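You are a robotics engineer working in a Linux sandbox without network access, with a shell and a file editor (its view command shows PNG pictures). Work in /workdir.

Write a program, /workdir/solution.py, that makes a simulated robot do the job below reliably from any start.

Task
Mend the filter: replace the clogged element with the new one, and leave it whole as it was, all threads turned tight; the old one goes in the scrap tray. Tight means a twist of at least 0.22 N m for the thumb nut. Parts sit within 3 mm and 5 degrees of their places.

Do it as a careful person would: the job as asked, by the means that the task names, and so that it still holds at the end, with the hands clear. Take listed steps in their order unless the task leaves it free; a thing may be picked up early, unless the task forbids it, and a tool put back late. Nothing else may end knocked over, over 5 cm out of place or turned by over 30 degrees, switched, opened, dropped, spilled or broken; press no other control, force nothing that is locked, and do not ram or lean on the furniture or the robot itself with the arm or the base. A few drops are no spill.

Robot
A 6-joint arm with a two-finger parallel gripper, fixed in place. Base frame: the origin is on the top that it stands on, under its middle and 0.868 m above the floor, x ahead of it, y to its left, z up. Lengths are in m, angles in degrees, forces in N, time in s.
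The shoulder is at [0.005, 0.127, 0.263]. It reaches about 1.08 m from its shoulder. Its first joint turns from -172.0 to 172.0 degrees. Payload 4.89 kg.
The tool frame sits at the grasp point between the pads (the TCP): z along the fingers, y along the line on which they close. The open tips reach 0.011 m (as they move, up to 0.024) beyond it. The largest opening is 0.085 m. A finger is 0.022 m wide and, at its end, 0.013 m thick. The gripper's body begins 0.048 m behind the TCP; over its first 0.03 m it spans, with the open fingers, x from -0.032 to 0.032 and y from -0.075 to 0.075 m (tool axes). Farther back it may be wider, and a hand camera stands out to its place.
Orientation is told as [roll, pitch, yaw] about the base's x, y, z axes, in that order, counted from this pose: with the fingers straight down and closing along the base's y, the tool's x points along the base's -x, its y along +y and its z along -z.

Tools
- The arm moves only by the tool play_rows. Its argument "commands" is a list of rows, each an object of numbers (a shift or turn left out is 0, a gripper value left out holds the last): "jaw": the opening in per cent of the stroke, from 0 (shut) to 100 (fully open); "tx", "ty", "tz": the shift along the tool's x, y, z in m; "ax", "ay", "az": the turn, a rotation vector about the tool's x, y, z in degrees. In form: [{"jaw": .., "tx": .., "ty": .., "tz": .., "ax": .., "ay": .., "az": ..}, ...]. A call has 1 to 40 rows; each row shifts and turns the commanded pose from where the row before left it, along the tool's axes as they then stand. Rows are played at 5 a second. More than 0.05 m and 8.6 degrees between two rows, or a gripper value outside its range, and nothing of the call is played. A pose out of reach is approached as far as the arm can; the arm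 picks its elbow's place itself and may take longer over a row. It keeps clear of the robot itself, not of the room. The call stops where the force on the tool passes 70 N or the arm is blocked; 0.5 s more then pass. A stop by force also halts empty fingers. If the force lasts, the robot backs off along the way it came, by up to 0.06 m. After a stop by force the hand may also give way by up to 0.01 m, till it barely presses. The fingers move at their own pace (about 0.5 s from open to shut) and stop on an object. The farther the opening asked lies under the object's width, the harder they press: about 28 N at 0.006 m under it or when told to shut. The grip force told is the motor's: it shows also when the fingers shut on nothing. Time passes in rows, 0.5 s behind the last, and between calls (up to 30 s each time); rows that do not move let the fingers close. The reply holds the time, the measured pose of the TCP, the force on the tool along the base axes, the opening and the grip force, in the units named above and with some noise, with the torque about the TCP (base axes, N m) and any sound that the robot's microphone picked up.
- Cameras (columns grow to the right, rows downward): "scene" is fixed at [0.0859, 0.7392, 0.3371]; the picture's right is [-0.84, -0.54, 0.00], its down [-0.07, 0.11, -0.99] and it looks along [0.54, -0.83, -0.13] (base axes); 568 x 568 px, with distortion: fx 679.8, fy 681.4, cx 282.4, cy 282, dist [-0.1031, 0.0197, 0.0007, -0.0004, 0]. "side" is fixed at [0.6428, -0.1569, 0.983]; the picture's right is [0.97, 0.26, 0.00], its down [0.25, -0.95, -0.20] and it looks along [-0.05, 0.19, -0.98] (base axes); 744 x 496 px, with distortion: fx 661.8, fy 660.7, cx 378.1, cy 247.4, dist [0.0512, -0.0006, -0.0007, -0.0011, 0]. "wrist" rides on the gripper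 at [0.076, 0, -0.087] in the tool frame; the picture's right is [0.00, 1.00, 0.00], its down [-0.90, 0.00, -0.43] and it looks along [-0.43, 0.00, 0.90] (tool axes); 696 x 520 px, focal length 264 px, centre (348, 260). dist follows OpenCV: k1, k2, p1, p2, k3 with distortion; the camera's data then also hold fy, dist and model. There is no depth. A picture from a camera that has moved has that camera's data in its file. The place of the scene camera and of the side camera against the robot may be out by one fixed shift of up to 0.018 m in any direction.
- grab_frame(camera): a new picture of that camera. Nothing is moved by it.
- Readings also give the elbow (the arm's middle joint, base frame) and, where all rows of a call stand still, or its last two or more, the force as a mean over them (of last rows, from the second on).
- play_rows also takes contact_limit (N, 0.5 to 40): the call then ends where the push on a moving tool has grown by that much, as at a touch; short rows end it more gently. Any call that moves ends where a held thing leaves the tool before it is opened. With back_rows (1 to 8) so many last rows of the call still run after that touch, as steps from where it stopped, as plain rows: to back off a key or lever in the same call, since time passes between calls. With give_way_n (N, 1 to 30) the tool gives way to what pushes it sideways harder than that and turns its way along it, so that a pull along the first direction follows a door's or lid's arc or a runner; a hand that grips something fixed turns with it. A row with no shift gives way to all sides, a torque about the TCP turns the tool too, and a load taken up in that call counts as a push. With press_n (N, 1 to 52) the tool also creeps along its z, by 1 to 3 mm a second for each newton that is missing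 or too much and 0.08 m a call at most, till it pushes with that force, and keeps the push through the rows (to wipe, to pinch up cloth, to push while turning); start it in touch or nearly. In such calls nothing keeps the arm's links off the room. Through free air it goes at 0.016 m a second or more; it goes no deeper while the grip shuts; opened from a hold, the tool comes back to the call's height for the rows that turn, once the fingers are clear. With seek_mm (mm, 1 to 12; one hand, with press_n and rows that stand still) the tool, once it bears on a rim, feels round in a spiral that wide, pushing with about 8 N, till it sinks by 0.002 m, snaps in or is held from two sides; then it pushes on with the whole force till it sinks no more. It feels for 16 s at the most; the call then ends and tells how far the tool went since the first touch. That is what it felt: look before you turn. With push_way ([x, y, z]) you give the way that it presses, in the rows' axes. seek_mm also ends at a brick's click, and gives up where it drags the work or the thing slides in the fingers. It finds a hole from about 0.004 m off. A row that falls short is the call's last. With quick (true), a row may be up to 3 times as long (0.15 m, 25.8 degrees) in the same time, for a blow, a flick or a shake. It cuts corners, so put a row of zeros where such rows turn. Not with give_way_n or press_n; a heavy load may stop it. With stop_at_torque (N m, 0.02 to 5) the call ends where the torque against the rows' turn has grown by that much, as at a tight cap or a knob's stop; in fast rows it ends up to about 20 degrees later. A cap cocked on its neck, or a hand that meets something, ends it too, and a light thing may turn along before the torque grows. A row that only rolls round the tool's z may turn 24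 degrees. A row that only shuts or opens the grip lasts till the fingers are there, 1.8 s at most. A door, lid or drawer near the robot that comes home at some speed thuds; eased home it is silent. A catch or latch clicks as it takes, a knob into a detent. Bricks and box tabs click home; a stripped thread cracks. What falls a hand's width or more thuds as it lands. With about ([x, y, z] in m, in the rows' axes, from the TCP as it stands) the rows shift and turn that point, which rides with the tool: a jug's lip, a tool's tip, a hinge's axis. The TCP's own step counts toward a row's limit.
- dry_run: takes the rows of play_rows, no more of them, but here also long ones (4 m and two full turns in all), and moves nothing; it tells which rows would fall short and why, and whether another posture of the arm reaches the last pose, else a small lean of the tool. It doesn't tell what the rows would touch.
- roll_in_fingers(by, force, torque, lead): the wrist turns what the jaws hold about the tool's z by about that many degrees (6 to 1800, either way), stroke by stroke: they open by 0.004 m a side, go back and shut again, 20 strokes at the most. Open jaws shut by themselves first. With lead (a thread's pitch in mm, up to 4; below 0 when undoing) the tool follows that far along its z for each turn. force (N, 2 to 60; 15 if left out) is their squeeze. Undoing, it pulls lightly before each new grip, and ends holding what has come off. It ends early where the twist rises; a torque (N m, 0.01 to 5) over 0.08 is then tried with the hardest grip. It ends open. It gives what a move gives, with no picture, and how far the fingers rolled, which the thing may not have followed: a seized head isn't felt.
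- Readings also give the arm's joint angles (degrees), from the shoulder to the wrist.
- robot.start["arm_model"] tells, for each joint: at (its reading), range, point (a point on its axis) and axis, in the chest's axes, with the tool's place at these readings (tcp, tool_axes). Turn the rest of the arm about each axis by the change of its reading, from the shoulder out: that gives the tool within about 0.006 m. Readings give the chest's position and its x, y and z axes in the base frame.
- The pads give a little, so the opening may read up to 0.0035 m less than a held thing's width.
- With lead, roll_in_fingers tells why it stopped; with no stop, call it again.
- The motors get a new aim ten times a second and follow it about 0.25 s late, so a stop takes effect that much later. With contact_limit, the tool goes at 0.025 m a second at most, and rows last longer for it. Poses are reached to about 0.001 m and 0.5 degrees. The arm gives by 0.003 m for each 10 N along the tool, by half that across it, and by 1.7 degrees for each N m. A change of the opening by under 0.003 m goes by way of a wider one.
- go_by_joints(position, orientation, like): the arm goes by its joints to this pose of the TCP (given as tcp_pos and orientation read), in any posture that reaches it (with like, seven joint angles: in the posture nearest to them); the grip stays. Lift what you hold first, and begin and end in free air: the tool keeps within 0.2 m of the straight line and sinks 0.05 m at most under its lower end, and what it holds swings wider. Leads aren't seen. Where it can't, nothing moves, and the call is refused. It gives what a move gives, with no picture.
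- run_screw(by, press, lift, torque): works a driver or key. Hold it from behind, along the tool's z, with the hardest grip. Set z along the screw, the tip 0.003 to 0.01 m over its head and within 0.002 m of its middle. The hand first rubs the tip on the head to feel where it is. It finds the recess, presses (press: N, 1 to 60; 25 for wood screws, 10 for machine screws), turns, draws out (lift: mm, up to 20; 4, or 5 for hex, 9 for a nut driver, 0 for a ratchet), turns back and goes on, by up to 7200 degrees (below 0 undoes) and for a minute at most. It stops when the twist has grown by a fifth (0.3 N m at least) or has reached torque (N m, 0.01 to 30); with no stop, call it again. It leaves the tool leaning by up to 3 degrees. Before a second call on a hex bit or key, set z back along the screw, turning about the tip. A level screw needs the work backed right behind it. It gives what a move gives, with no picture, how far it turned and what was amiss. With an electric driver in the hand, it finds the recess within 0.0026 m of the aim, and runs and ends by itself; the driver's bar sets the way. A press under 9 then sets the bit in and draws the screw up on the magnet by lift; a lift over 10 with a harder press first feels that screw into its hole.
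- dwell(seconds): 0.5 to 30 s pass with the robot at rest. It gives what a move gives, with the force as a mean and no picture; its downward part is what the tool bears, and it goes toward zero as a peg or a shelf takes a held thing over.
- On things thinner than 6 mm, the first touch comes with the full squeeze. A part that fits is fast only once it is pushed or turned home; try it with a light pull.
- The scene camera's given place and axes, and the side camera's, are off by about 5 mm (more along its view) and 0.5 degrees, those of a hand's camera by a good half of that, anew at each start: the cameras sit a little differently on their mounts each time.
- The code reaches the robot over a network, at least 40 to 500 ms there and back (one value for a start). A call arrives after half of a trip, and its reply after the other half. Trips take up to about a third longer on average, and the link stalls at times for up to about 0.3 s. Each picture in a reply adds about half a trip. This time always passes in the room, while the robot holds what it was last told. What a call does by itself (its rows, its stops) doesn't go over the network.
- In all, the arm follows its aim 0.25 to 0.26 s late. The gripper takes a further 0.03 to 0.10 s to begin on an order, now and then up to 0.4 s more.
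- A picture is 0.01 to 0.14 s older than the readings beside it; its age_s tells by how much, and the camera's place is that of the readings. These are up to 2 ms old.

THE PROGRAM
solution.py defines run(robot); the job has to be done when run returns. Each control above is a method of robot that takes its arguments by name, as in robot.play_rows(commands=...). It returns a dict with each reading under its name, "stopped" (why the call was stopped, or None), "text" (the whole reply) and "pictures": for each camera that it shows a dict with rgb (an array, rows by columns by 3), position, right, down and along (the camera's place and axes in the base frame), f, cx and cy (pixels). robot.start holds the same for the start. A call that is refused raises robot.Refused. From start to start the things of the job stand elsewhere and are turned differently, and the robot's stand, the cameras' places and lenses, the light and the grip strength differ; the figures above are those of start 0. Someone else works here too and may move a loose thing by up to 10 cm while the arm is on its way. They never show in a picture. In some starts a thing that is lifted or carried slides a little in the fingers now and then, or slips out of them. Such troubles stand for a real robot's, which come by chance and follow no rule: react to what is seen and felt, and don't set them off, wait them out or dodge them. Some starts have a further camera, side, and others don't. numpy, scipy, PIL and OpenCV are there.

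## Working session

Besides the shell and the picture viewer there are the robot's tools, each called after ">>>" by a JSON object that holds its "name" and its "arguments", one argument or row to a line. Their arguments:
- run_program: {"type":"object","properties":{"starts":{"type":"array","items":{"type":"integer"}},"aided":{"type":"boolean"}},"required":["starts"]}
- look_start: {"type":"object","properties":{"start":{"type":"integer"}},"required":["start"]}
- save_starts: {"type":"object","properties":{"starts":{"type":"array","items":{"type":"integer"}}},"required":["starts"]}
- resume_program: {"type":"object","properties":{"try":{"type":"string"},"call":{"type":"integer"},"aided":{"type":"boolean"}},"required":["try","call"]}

Start 0 reads:
time: 0.0
tcp_pos: [0.5119, 0.3398, 0.3243]
orientation: [0.0, 0.1, 0.0]
force: [0.0, 0.2, 0.0]
ft_torque: [-0.02, 0.03, 0.03]
finger_gap: 0.0852
grip_force: 0.2
joint angles: [23.3, 10.2, 0.0, 96.9, 107.0, 89.9, 23.3]
elbow: [0.1274, 0.0379, 0.6792]
chest position: [-0.0001, -0.0005, 0.2634]
chest axes: [[1.0, -0.0004, 0.0], [0.0004, 1.0, 0.0], [0.0, 0.0, 1.0]]
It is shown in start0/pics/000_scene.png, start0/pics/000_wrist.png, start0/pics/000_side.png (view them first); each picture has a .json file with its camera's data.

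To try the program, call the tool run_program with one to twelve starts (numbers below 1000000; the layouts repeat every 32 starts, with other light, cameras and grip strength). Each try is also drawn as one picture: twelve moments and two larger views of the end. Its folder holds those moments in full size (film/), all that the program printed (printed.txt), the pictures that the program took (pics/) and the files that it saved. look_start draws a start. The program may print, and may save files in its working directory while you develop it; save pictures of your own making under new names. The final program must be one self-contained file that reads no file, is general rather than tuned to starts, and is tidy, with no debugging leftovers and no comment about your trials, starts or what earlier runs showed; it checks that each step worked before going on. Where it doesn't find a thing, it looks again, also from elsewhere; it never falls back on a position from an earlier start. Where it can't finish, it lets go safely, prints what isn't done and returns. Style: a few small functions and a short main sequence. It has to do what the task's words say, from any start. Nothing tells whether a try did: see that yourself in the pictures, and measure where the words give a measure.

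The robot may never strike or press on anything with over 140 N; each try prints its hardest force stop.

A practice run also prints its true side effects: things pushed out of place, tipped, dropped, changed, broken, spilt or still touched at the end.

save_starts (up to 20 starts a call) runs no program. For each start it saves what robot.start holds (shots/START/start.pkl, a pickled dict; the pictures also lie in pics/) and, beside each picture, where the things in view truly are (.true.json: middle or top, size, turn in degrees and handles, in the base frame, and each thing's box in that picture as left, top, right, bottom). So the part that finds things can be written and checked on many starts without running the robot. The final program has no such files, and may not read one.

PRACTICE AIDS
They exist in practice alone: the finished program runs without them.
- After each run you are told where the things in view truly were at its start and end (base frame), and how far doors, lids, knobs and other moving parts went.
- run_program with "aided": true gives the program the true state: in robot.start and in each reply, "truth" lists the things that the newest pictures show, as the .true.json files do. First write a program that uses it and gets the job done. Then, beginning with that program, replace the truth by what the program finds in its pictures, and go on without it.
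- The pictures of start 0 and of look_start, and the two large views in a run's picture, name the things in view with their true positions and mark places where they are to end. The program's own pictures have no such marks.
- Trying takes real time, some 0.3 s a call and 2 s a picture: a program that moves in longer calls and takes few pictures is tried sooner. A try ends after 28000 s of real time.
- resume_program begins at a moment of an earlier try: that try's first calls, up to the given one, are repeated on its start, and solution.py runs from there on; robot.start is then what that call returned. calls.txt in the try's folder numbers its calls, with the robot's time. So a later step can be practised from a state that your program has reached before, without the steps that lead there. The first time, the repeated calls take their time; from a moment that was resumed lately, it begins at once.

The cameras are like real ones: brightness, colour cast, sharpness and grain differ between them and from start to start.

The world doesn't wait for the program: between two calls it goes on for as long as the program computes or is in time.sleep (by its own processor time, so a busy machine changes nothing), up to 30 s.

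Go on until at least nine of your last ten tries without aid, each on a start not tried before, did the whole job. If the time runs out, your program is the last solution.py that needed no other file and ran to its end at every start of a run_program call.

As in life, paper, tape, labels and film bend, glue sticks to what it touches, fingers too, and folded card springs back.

```bash
cd /workdir; ls -laR . | head -50; for f in start0/pics/*.json; do echo $f; cat $f; echo; done; nproc; free -g; python3 -V; python3 -c "import cv2, numpy, scipy; print(cv2.__version__, numpy.__version__, scipy.__version__)"
```

```text
.:
total 16
drwxr-xr-x  4 agent agent 4096 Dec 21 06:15 .
drwxr-xr-x 22 root  root  4096 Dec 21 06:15 ..
drwxr-xr-x  2 agent agent 4096 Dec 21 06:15 pics
drwxr-xr-x  3 agent agent 4096 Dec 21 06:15 start0

./pics:
total 8
drwxr-xr-x 2 agent agent 4096 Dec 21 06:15 .
drwxr-xr-x 4 agent agent 4096 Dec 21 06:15 ..

./start0:
total 12
drwxr-xr-x 3 agent agent 4096 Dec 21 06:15 .
drwxr-xr-x 4 agent agent 4096 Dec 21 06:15 ..
drwxr-xr-x 2 agent agent 4096 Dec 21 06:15 pics

./start0/pics:
total 1240
drwxr-xr-x 2 agent agent   4096 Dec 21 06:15 .
drwxr-xr-x 3 agent agent   4096 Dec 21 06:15 ..
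-rw-r--r-- 1 agent agent    278 Jan  1  1970 000_scene.json
-rw-r--r-- 1 agent agent 404659 Jan  1  1970 000_scene.png
-rw-r--r-- 1 agent agent    277 Jan  1  1970 000_side.json
-rw-r--r-- 1 agent agent 420569 Jan  1  1970 000_side.png
-rw-r--r-- 1 agent agent    194 Jan  1  1970 000_wrist.json
-rw-r--r-- 1 agent agent 420949 Jan  1  1970 000_wrist.png
start0/pics/000_scene.json
{"position": [0.0859, 0.7392, 0.3371], "right": [-0.8389, -0.5443, 0.0], "down": [-0.0725, 0.1118, -0.9911], "along": [0.5394, -0.8314, -0.1333], "f": 679.8, "cx": 282.4, "cy": 282.0, "fy": 681.4, "dist": [-0.1031, 0.0197, 0.0007, -0.0004, 0], "model": "radial", "age_s": 0.033}
start0/pics/000_side.json
{"position": [0.6428, -0.1569, 0.983], "right": [0.9658, 0.2594, 0.0], "down": [0.2542, -0.9464, -0.1994], "along": [-0.0517, 0.1926, -0.9799], "f": 661.8, "cx": 378.1, "cy": 247.4, "fy": 660.7, "dist": [0.0512, -0.0006, -0.0007, -0.0011, 0], "model": "radial", "age_s": 0.035}
start0/pics/000_wrist.json
{"position": [0.4372, 0.3403, 0.412], "right": [0.0006, 1.0, 0.0013], "down": [0.9038, -0.0012, 0.4278], "along": [0.4278, 0.0009, -0.9038], "f": 263.6, "cx": 348.0, "cy": 260.0, "age_s": 0.031}
2
               total        used        free      shared  buff/cache   available
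Mem:               3           0           3           0           0           3
Swap:              0           0           0
Python 3.13.15
4.12.0 2.3.5 1.16.1
```

View /workdir/start0/pics/000_scene.png

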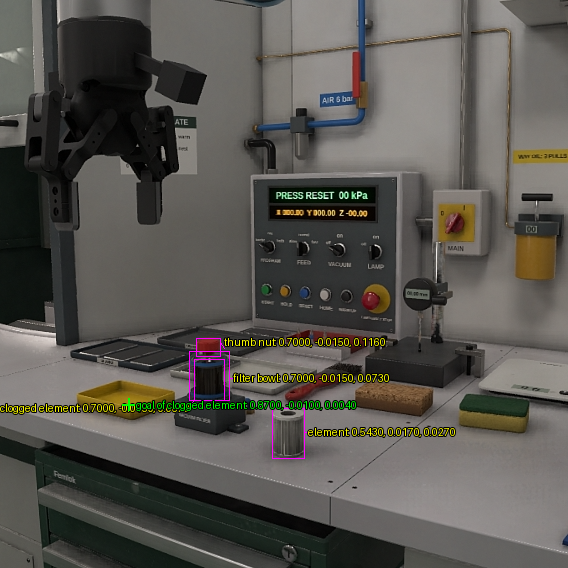

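View /workdir/start0/pics/000_wrist.png

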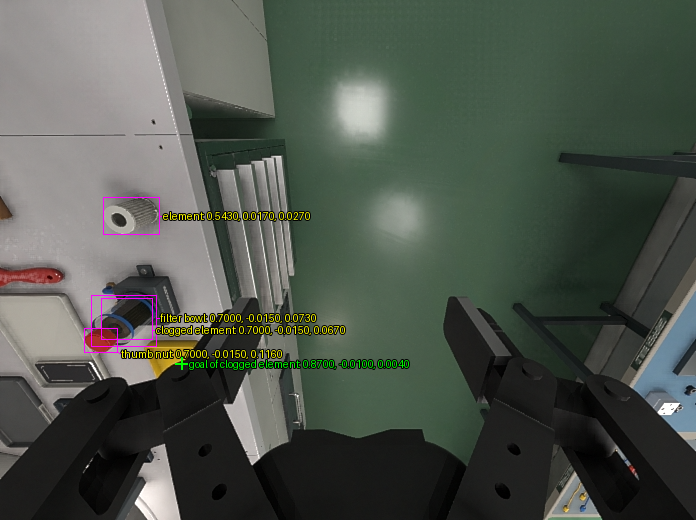

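View /workdir/start0/pics/000_side.png

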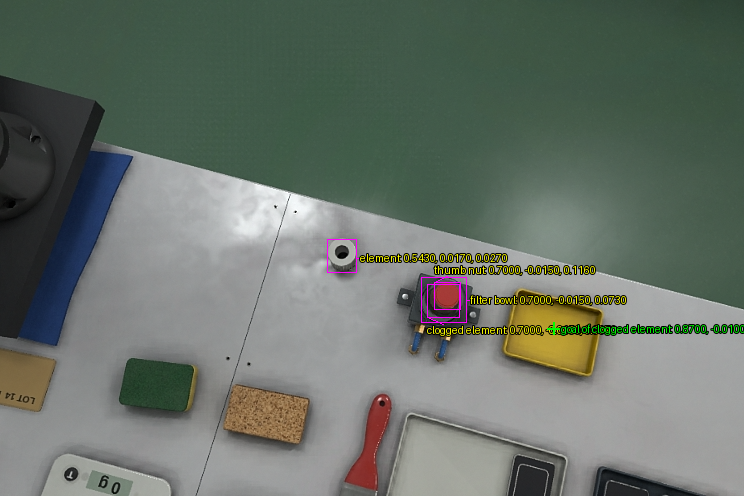

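>>> {"name": "save_starts", "arguments": {
  "starts": [0,1,2,3,4,5,6,7,8,9,10,11,12,13,14,15,16,17,18,19]
}}

```text
shots/0: start.pkl, pics/000_scene.true.json, pics/000_wrist.true.json, pics/000_side.true.json
shots/1: start.pkl, pics/000_scene.true.json, pics/000_wrist.true.json, pics/000_side.true.json
shots/2: start.pkl, pics/000_scene.true.json, pics/000_wrist.true.json, pics/000_side.true.json
shots/3: start.pkl, pics/000_scene.true.json, pics/000_wrist.true.json, pics/000_side.true.json
shots/4: start.pkl, pics/000_scene.true.json, pics/000_wrist.true.json, pics/000_side.true.json
shots/5: start.pkl, pics/000_scene.true.json, pics/000_wrist.true.json, pics/000_side.true.json
shots/6: start.pkl, pics/000_scene.true.json, pics/000_wrist.true.json, pics/000_side.true.json
shots/7: start.pkl, pics/000_scene.true.json, pics/000_wrist.true.json, pics/000_side.true.json
shots/8: start.pkl, pics/000_scene.true.json, pics/000_wrist.true.json, pics/000_side.true.json
shots/9: start.pkl, pics/000_scene.true.json, pics/000_wrist.true.json, pics/000_side.true.json
shots/10: start.pkl, pics/000_scene.true.json, pics/000_wrist.true.json, pics/000_side.true.json
shots/11: start.pkl, pics/000_scene.true.json, pics/000_wrist.true.json, pics/000_side.true.json
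shots/12: start.pkl, pics/000_scene.true.json, pics/000_wrist.true.json, pics/000_side.true.json
shots/13: start.pkl, pics/000_scene.true.json, pics/000_wrist.true.json, pics/000_side.true.json
shots/14: start.pkl, pics/000_scene.true.json, pics/000_wrist.true.json, pics/000_side.true.json
shots/15: start.pkl, pics/000_scene.true.json, pics/000_wrist.true.json, pics/000_side.true.json
shots/16: start.pkl, pics/000_scene.true.json, pics/000_wrist.true.json, pics/000_side.true.json
shots/17: start.pkl, pics/000_scene.true.json, pics/000_wrist.true.json, pics/000_side.true.json
shots/18: start.pkl, pics/000_scene.true.json, pics/000_wrist.true.json, pics/000_side.true.json
shots/19: start.pkl, pics/000_scene.true.json, pics/000_wrist.true.json, pics/000_side.true.json
```

>>> {"name": "look_start", "arguments": {
  "start": 1
}}

```text
time: 0.0
tcp_pos: [0.5512, -0.133, 0.312]
orientation: [0.0, 0.0, -0.1]
force: [-0.6, 0.3, -0.7]
ft_torque: [-0.03, -0.02, 0.0]
finger_gap: 0.0852
grip_force: 0.1
joint angles: [-30.4, 3.1, 0.0, 106.8, 109.9, 90.0, -30.4]
elbow: [0.0849, -0.0071, 0.6855]
chest position: [-0.0003, 0.0007, 0.262]
chest axes: [[1.0, 0.0, 0.0], [0.0, 1.0, 0.0], [0.0, 0.0, 1.0]]
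pictures: runs/002_start1/pics/000_scene.png, runs/002_start1/pics/000_wrist.png, runs/002_start1/pics/000_side.png
```

```bash
cd /workdir; ls -R shots/0; cat shots/0/pics/000_scene.true.json; echo; cat shots/0/pics/000_side.true.json; echo; python3 -c "
import pickle
s=pickle.load(open('shots/0/start.pkl','rb'))
for k,v in s.items():
    if k=='pictures':
        for c,p in v.items(): print(c,{a:(b if a!='rgb' else b.shape) for a,b in p.items()})
    else: print(k,v)
"
```

```text
shots/0:
pics
start.pkl

shots/0/pics:
000_scene.json
000_scene.png
000_scene.true.json
000_side.json
000_side.png
000_side.true.json
000_wrist.json
000_wrist.png
000_wrist.true.json
{"time_s": 0.0, "things": [{"name": "element", "centre": [0.543, 0.017, 0.027], "size": [0.042, 0.04, 0.054], "yaw": 57.0, "tilt": 0, "foot_top_z": [0.0, 0.054], "box": [272, 408, 304, 458]}, {"name": "filter bowl", "centre": [0.7, -0.015, 0.073], "size": [0.056, 0.054, 0.066], "yaw": 180.0, "tilt": 0, "foot_top_z": [0.04, 0.106], "box": [189, 351, 229, 400]}, {"name": "thumb nut", "centre": [0.7, -0.015, 0.116], "size": [0.035, 0.033, 0.021], "yaw": 180.0, "tilt": 0, "foot_top_z": [0.106, 0.127], "box": [196, 338, 220, 356]}, {"name": "clogged element", "centre": [0.7, -0.015, 0.067], "size": [0.042, 0.04, 0.054], "yaw": 180.0, "tilt": 0, "foot_top_z": [0.04, 0.094], "box": [194, 359, 224, 400]}, {"name": "scrap tray", "top": [0.87, -0.01, 0.004], "size": [0.12, 0.09], "yaw": 180.0}]}
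{"time_s": 0.0, "things": [{"name": "element", "centre": [0.543, 0.017, 0.027], "size": [0.042, 0.04, 0.054], "yaw": 57.0, "tilt": 0, "foot_top_z": [0.0, 0.054], "box": [327, 239, 356, 272]}, {"name": "filter bowl", "centre": [0.7, -0.015, 0.073], "size": [0.056, 0.054, 0.066], "yaw": 180.0, "tilt": 0, "foot_top_z": [0.04, 0.106], "box": [421, 277, 466, 322]}, {"name": "thumb nut", "centre": [0.7, -0.015, 0.116], "size": [0.035, 0.033, 0.021], "yaw": 180.0, "tilt": 0, "foot_top_z": [0.106, 0.127], "box": [434, 282, 460, 309]}, {"name": "clogged element", "centre": [0.7, -0.015, 0.067], "size": [0.042, 0.04, 0.054], "yaw": 180.0, "tilt": 0, "foot_top_z": [0.04, 0.094], "box": [427, 284, 459, 317]}, {"name": "scrap tray", "top": [0.87, -0.01, 0.004], "size": [0.12, 0.09], "yaw": 180.0}]}
stopped None
text time: 0.0
tcp_pos: [0.5119, 0.3398, 0.3243]
orientation: [0.0, 0.1, 0.0]
force: [0.0, 0.2, 0.0]
ft_torque: [-0.02, 0.03, 0.03]
finger_gap: 0.0852
grip_force: 0.2
joint angles: [23.3, 10.2, 0.0, 96.9, 107.0, 89.9, 23.3]
elbow: [0.1274, 0.0379, 0.6792]
chest position: [-0.0001, -0.0005, 0.2634]
chest axes: [[1.0, -0.0004, 0.0], [0.0004, 1.0, 0.0], [0.0, 0.0, 1.0]]
time 0.0
tcp_pos [0.5119, 0.3398, 0.3243]
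orientation [0.0, 0.1, 0.0]
force [0.0, 0.2, 0.0]
ft_torque [-0.02, 0.03, 0.03]
finger_gap 0.0852
grip_force 0.2
joint angles [23.3, 10.2, 0.0, 96.9, 107.0, 89.9, 23.3]
elbow [0.1274, 0.0379, 0.6792]
chest position [-0.0001, -0.0005, 0.2634]
chest axes [[1.0, -0.0004, 0.0], [0.0004, 1.0, 0.0], [0.0, 0.0, 1.0]]
scene {'position': array([0.0859, 0.7392, 0.3371]), 'right': array([-0.8389, -0.5443,  0.    ]), 'down': array([-0.0725,  0.1118, -0.9911]), 'along': array([ 0.5394, -0.8314, -0.1333]), 'f': 679.8, 'cx': 282.4, 'cy': 282.0, 'fy': 681.4, 'dist': array([-0.1031,  0.0197,  0.0007, -0.0004,  0.    ]), 'model': 'radial', 'age_s': 0.033, 'rgb': (568, 568, 3)}
wrist {'position': array([0.4372, 0.3403, 0.412 ]), 'right': array([6.0e-04, 1.0e+00, 1.3e-03]), 'down': array([ 0.9038, -0.0012,  0.4278]), 'along': array([ 4.278e-01,  9.000e-04, -9.038e-01]), 'f': 263.6, 'cx': 348.0, 'cy': 260.0, 'age_s': 0.031, 'rgb': (520, 696, 3)}
side {'position': array([ 0.6428, -0.1569,  0.983 ]), 'right': array([0.9658, 0.2594, 0.    ]), 'down': array([ 0.2542, -0.9464, -0.1994]), 'along': array([-0.0517,  0.1926, -0.9799]), 'f': 661.8, 'cx': 378.1, 'cy': 247.4, 'fy': 660.7, 'dist': array([ 0.0512, -0.0006, -0.0007, -0.0011,  0.    ]), 'model': 'radial', 'age_s': 0.035, 'rgb': (496, 744, 3)}
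```

>>> {"name": "save_starts", "arguments": {
  "starts": [20,21,22,23,24,25,26,27,28,29,30,31]
}}

```text
shots/20: start.pkl, pics/000_scene.true.json, pics/000_wrist.true.json, pics/000_side.true.json
shots/21: start.pkl, pics/000_scene.true.json, pics/000_wrist.true.json, pics/000_side.true.json
shots/22: start.pkl, pics/000_scene.true.json, pics/000_wrist.true.json, pics/000_side.true.json
shots/23: start.pkl, pics/000_scene.true.json, pics/000_wrist.true.json, pics/000_side.true.json
shots/24: start.pkl, pics/000_scene.true.json, pics/000_wrist.true.json, pics/000_side.true.json
shots/25: start.pkl, pics/000_scene.true.json, pics/000_wrist.true.json, pics/000_side.true.json
shots/26: start.pkl, pics/000_scene.true.json, pics/000_wrist.true.json, pics/000_side.true.json
shots/27: start.pkl, pics/000_scene.true.json, pics/000_wrist.true.json, pics/000_side.true.json
shots/28: start.pkl, pics/000_scene.true.json, pics/000_wrist.true.json, pics/000_side.true.json
shots/29: start.pkl, pics/000_scene.true.json, pics/000_wrist.true.json, pics/000_side.true.json
shots/30: start.pkl, pics/000_scene.true.json, pics/000_wrist.true.json, pics/000_side.true.json
shots/31: start.pkl, pics/000_scene.true.json, pics/000_wrist.true.json, pics/000_side.true.json
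```

View /workdir/runs/002_start1/pics/000_scene.png

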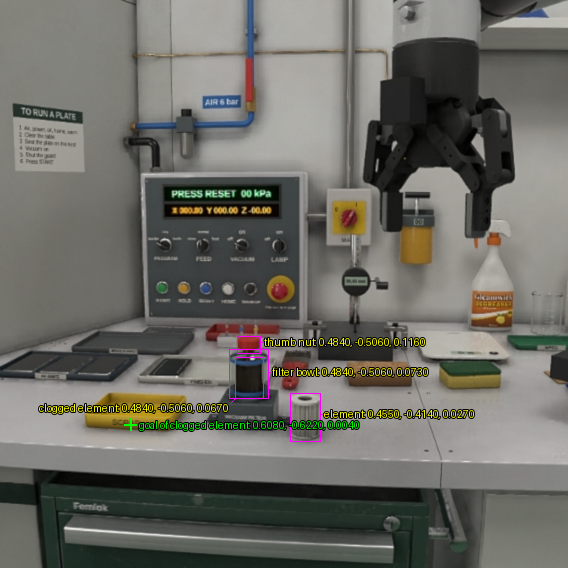

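```bash
cd /workdir; cat > tab.py <<'E'
import pickle, json, numpy as np, os
for i in range(32):
    s=pickle.load(open(f'shots/{i}/start.pkl','rb'))
    T={}
    for c in s['pictures']:
        for t in json.load(open(f'shots/{i}/pics/000_{c}.true.json'))['things']: T[t['name']]=t
    b=T['filter bowl']; e=T['element']; tr=T['scrap tray']
    y=np.radians(b['yaw']); R=np.array([[np.cos(y),np.sin(y)],[-np.sin(y),np.cos(y)]])
    de=R@(np.array(e['centre'][:2])-b['centre'][:2]); dt=R@(np.array(tr['top'][:2])-b['centre'][:2])
    print(i,list(s['pictures']),'tcp',s['tcp_pos'],'bowl',b['centre'],b['yaw'],b['size'],'nut',T['thumb nut']['foot_top_z'],T['thumb nut']['yaw'],'el',de.round(3),e['size'],'tray',dt.round(3),tr['yaw'],tr['size'], 'r',np.hypot(*b['centre'][:2]).round(2),np.hypot(*tr['top'][:2]).round(2), len(T))
E
python3 tab.py
python3 - <<'E'
import pickle, numpy as np, cv2
for cam in ['scene','side','wrist']:
  for part in range(2):
    ims=[]
    for i in range(16*part,16*part+16):
        s=pickle.load(open(f'/workdir/shots/{i}/start.pkl','rb'))
        im=cv2.resize(s['pictures'][cam]['rgb'],(480,400),interpolation=cv2.INTER_AREA) if cam in s['pictures'] else np.zeros((400,480,3),np.uint8)
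        cv2.putText(im,str(i),(5,25),0,0.8,(255,255,0),2)
        ims.append(im)
    m=np.vstack([np.hstack(ims[r*4:r*4+4]) for r in range(4)])
    cv2.imwrite(f'/workdir/pics/all_{cam}{part}.png',m[...,::-1])
E
```

```text
0 ['scene', 'wrist', 'side'] tcp [0.5119, 0.3398, 0.3243] bowl [0.7, -0.015, 0.073] 180.0 [0.056, 0.054, 0.066] nut [0.106, 0.127] 180.0 el [ 0.157 -0.032] [0.042, 0.04, 0.054] tray [-0.17  -0.005] 180.0 [0.12, 0.09] r 0.7 0.87 5
1 ['scene', 'wrist', 'side'] tcp [0.5512, -0.133, 0.312] bowl [0.484, -0.506, 0.073] 135.0 [0.056, 0.054, 0.066] nut [0.106, 0.127] 135.0 el [ 0.086 -0.045] [0.042, 0.04, 0.054] tray [-0.17  -0.006] 135.0 [0.12, 0.09] r 0.7 0.87 5
2 ['scene', 'wrist', 'side'] tcp [0.4999, -0.3694, 0.3417] bowl [0.65, 0.035, 0.073] -180.0 [0.056, 0.054, 0.066] nut [0.106, 0.127] -180.0 el [0.213 0.032] [0.042, 0.04, 0.054] tray [-0.17  -0.005] -180.0 [0.12, 0.09] r 0.65 0.82 14
3 ['scene', 'wrist', 'side'] tcp [0.4412, 0.1119, 0.3344] bowl [0.6, -0.015, 0.073] -180.0 [0.056, 0.054, 0.066] nut [0.106, 0.127] -180.0 el [ 0.132 -0.02 ] [0.042, 0.04, 0.054] tray [-0.17  -0.005] -180.0 [0.12, 0.09] r 0.6 0.77 5
4 ['scene', 'wrist', 'side'] tcp [0.4393, 0.134, 0.3832] bowl [0.6, -0.015, 0.073] -180.0 [0.056, 0.054, 0.066] nut [0.106, 0.127] -180.0 el [0.175 0.025] [0.042, 0.04, 0.054] tray [-0.17  -0.005] -180.0 [0.12, 0.09] r 0.6 0.77 5
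5 ['scene', 'wrist', 'side'] tcp [0.2785, -0.5067, 0.3423] bowl [0.484, -0.506, 0.073] 135.0 [0.056, 0.054, 0.066] nut [0.106, 0.127] 135.0 el [-0.048 -0.069] [0.042, 0.04, 0.054] tray [-0.17  -0.006] 135.0 [0.12, 0.09] r 0.7 0.87 11
6 ['scene', 'wrist', 'side'] tcp [0.3118, 0.4991, 0.3657] bowl [0.015, 0.7, 0.073] -90.0 [0.056, 0.054, 0.066] nut [0.106, 0.127] -90.0 el [0.046 0.097] [0.042, 0.04, 0.054] tray [-0.17  -0.005] -90.0 [0.12, 0.09] r 0.7 0.87 14
7 ['scene', 'wrist', 'side'] tcp [0.5391, -0.1609, 0.3886] bowl [0.555, -0.506, 0.073] 135.0 [0.056, 0.054, 0.066] nut [0.106, 0.127] 135.0 el [0.133 0.088] [0.042, 0.04, 0.054] tray [-0.17  -0.006] 135.0 [0.12, 0.09] r 0.75 0.92 5
8 ['scene', 'wrist', 'side'] tcp [0.5119, 0.2958, 0.3608] bowl [0.7, 0.085, 0.073] -180.0 [0.056, 0.054, 0.066] nut [0.106, 0.127] -180.0 el [0.124 0.02 ] [0.042, 0.04, 0.054] tray [-0.17  -0.005] -180.0 [0.12, 0.09] r 0.71 0.87 5Traceback (most recent call last):
  File "/workdir/tab.py", line 9, in <module>
    de=R@(np.array(e['centre'][:2])-b['centre'][:2]); dt=R@(np.array(tr['top'][:2])-b['centre'][:2])
                                                                     ~~^^^^^^^
KeyError: 'top'
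```

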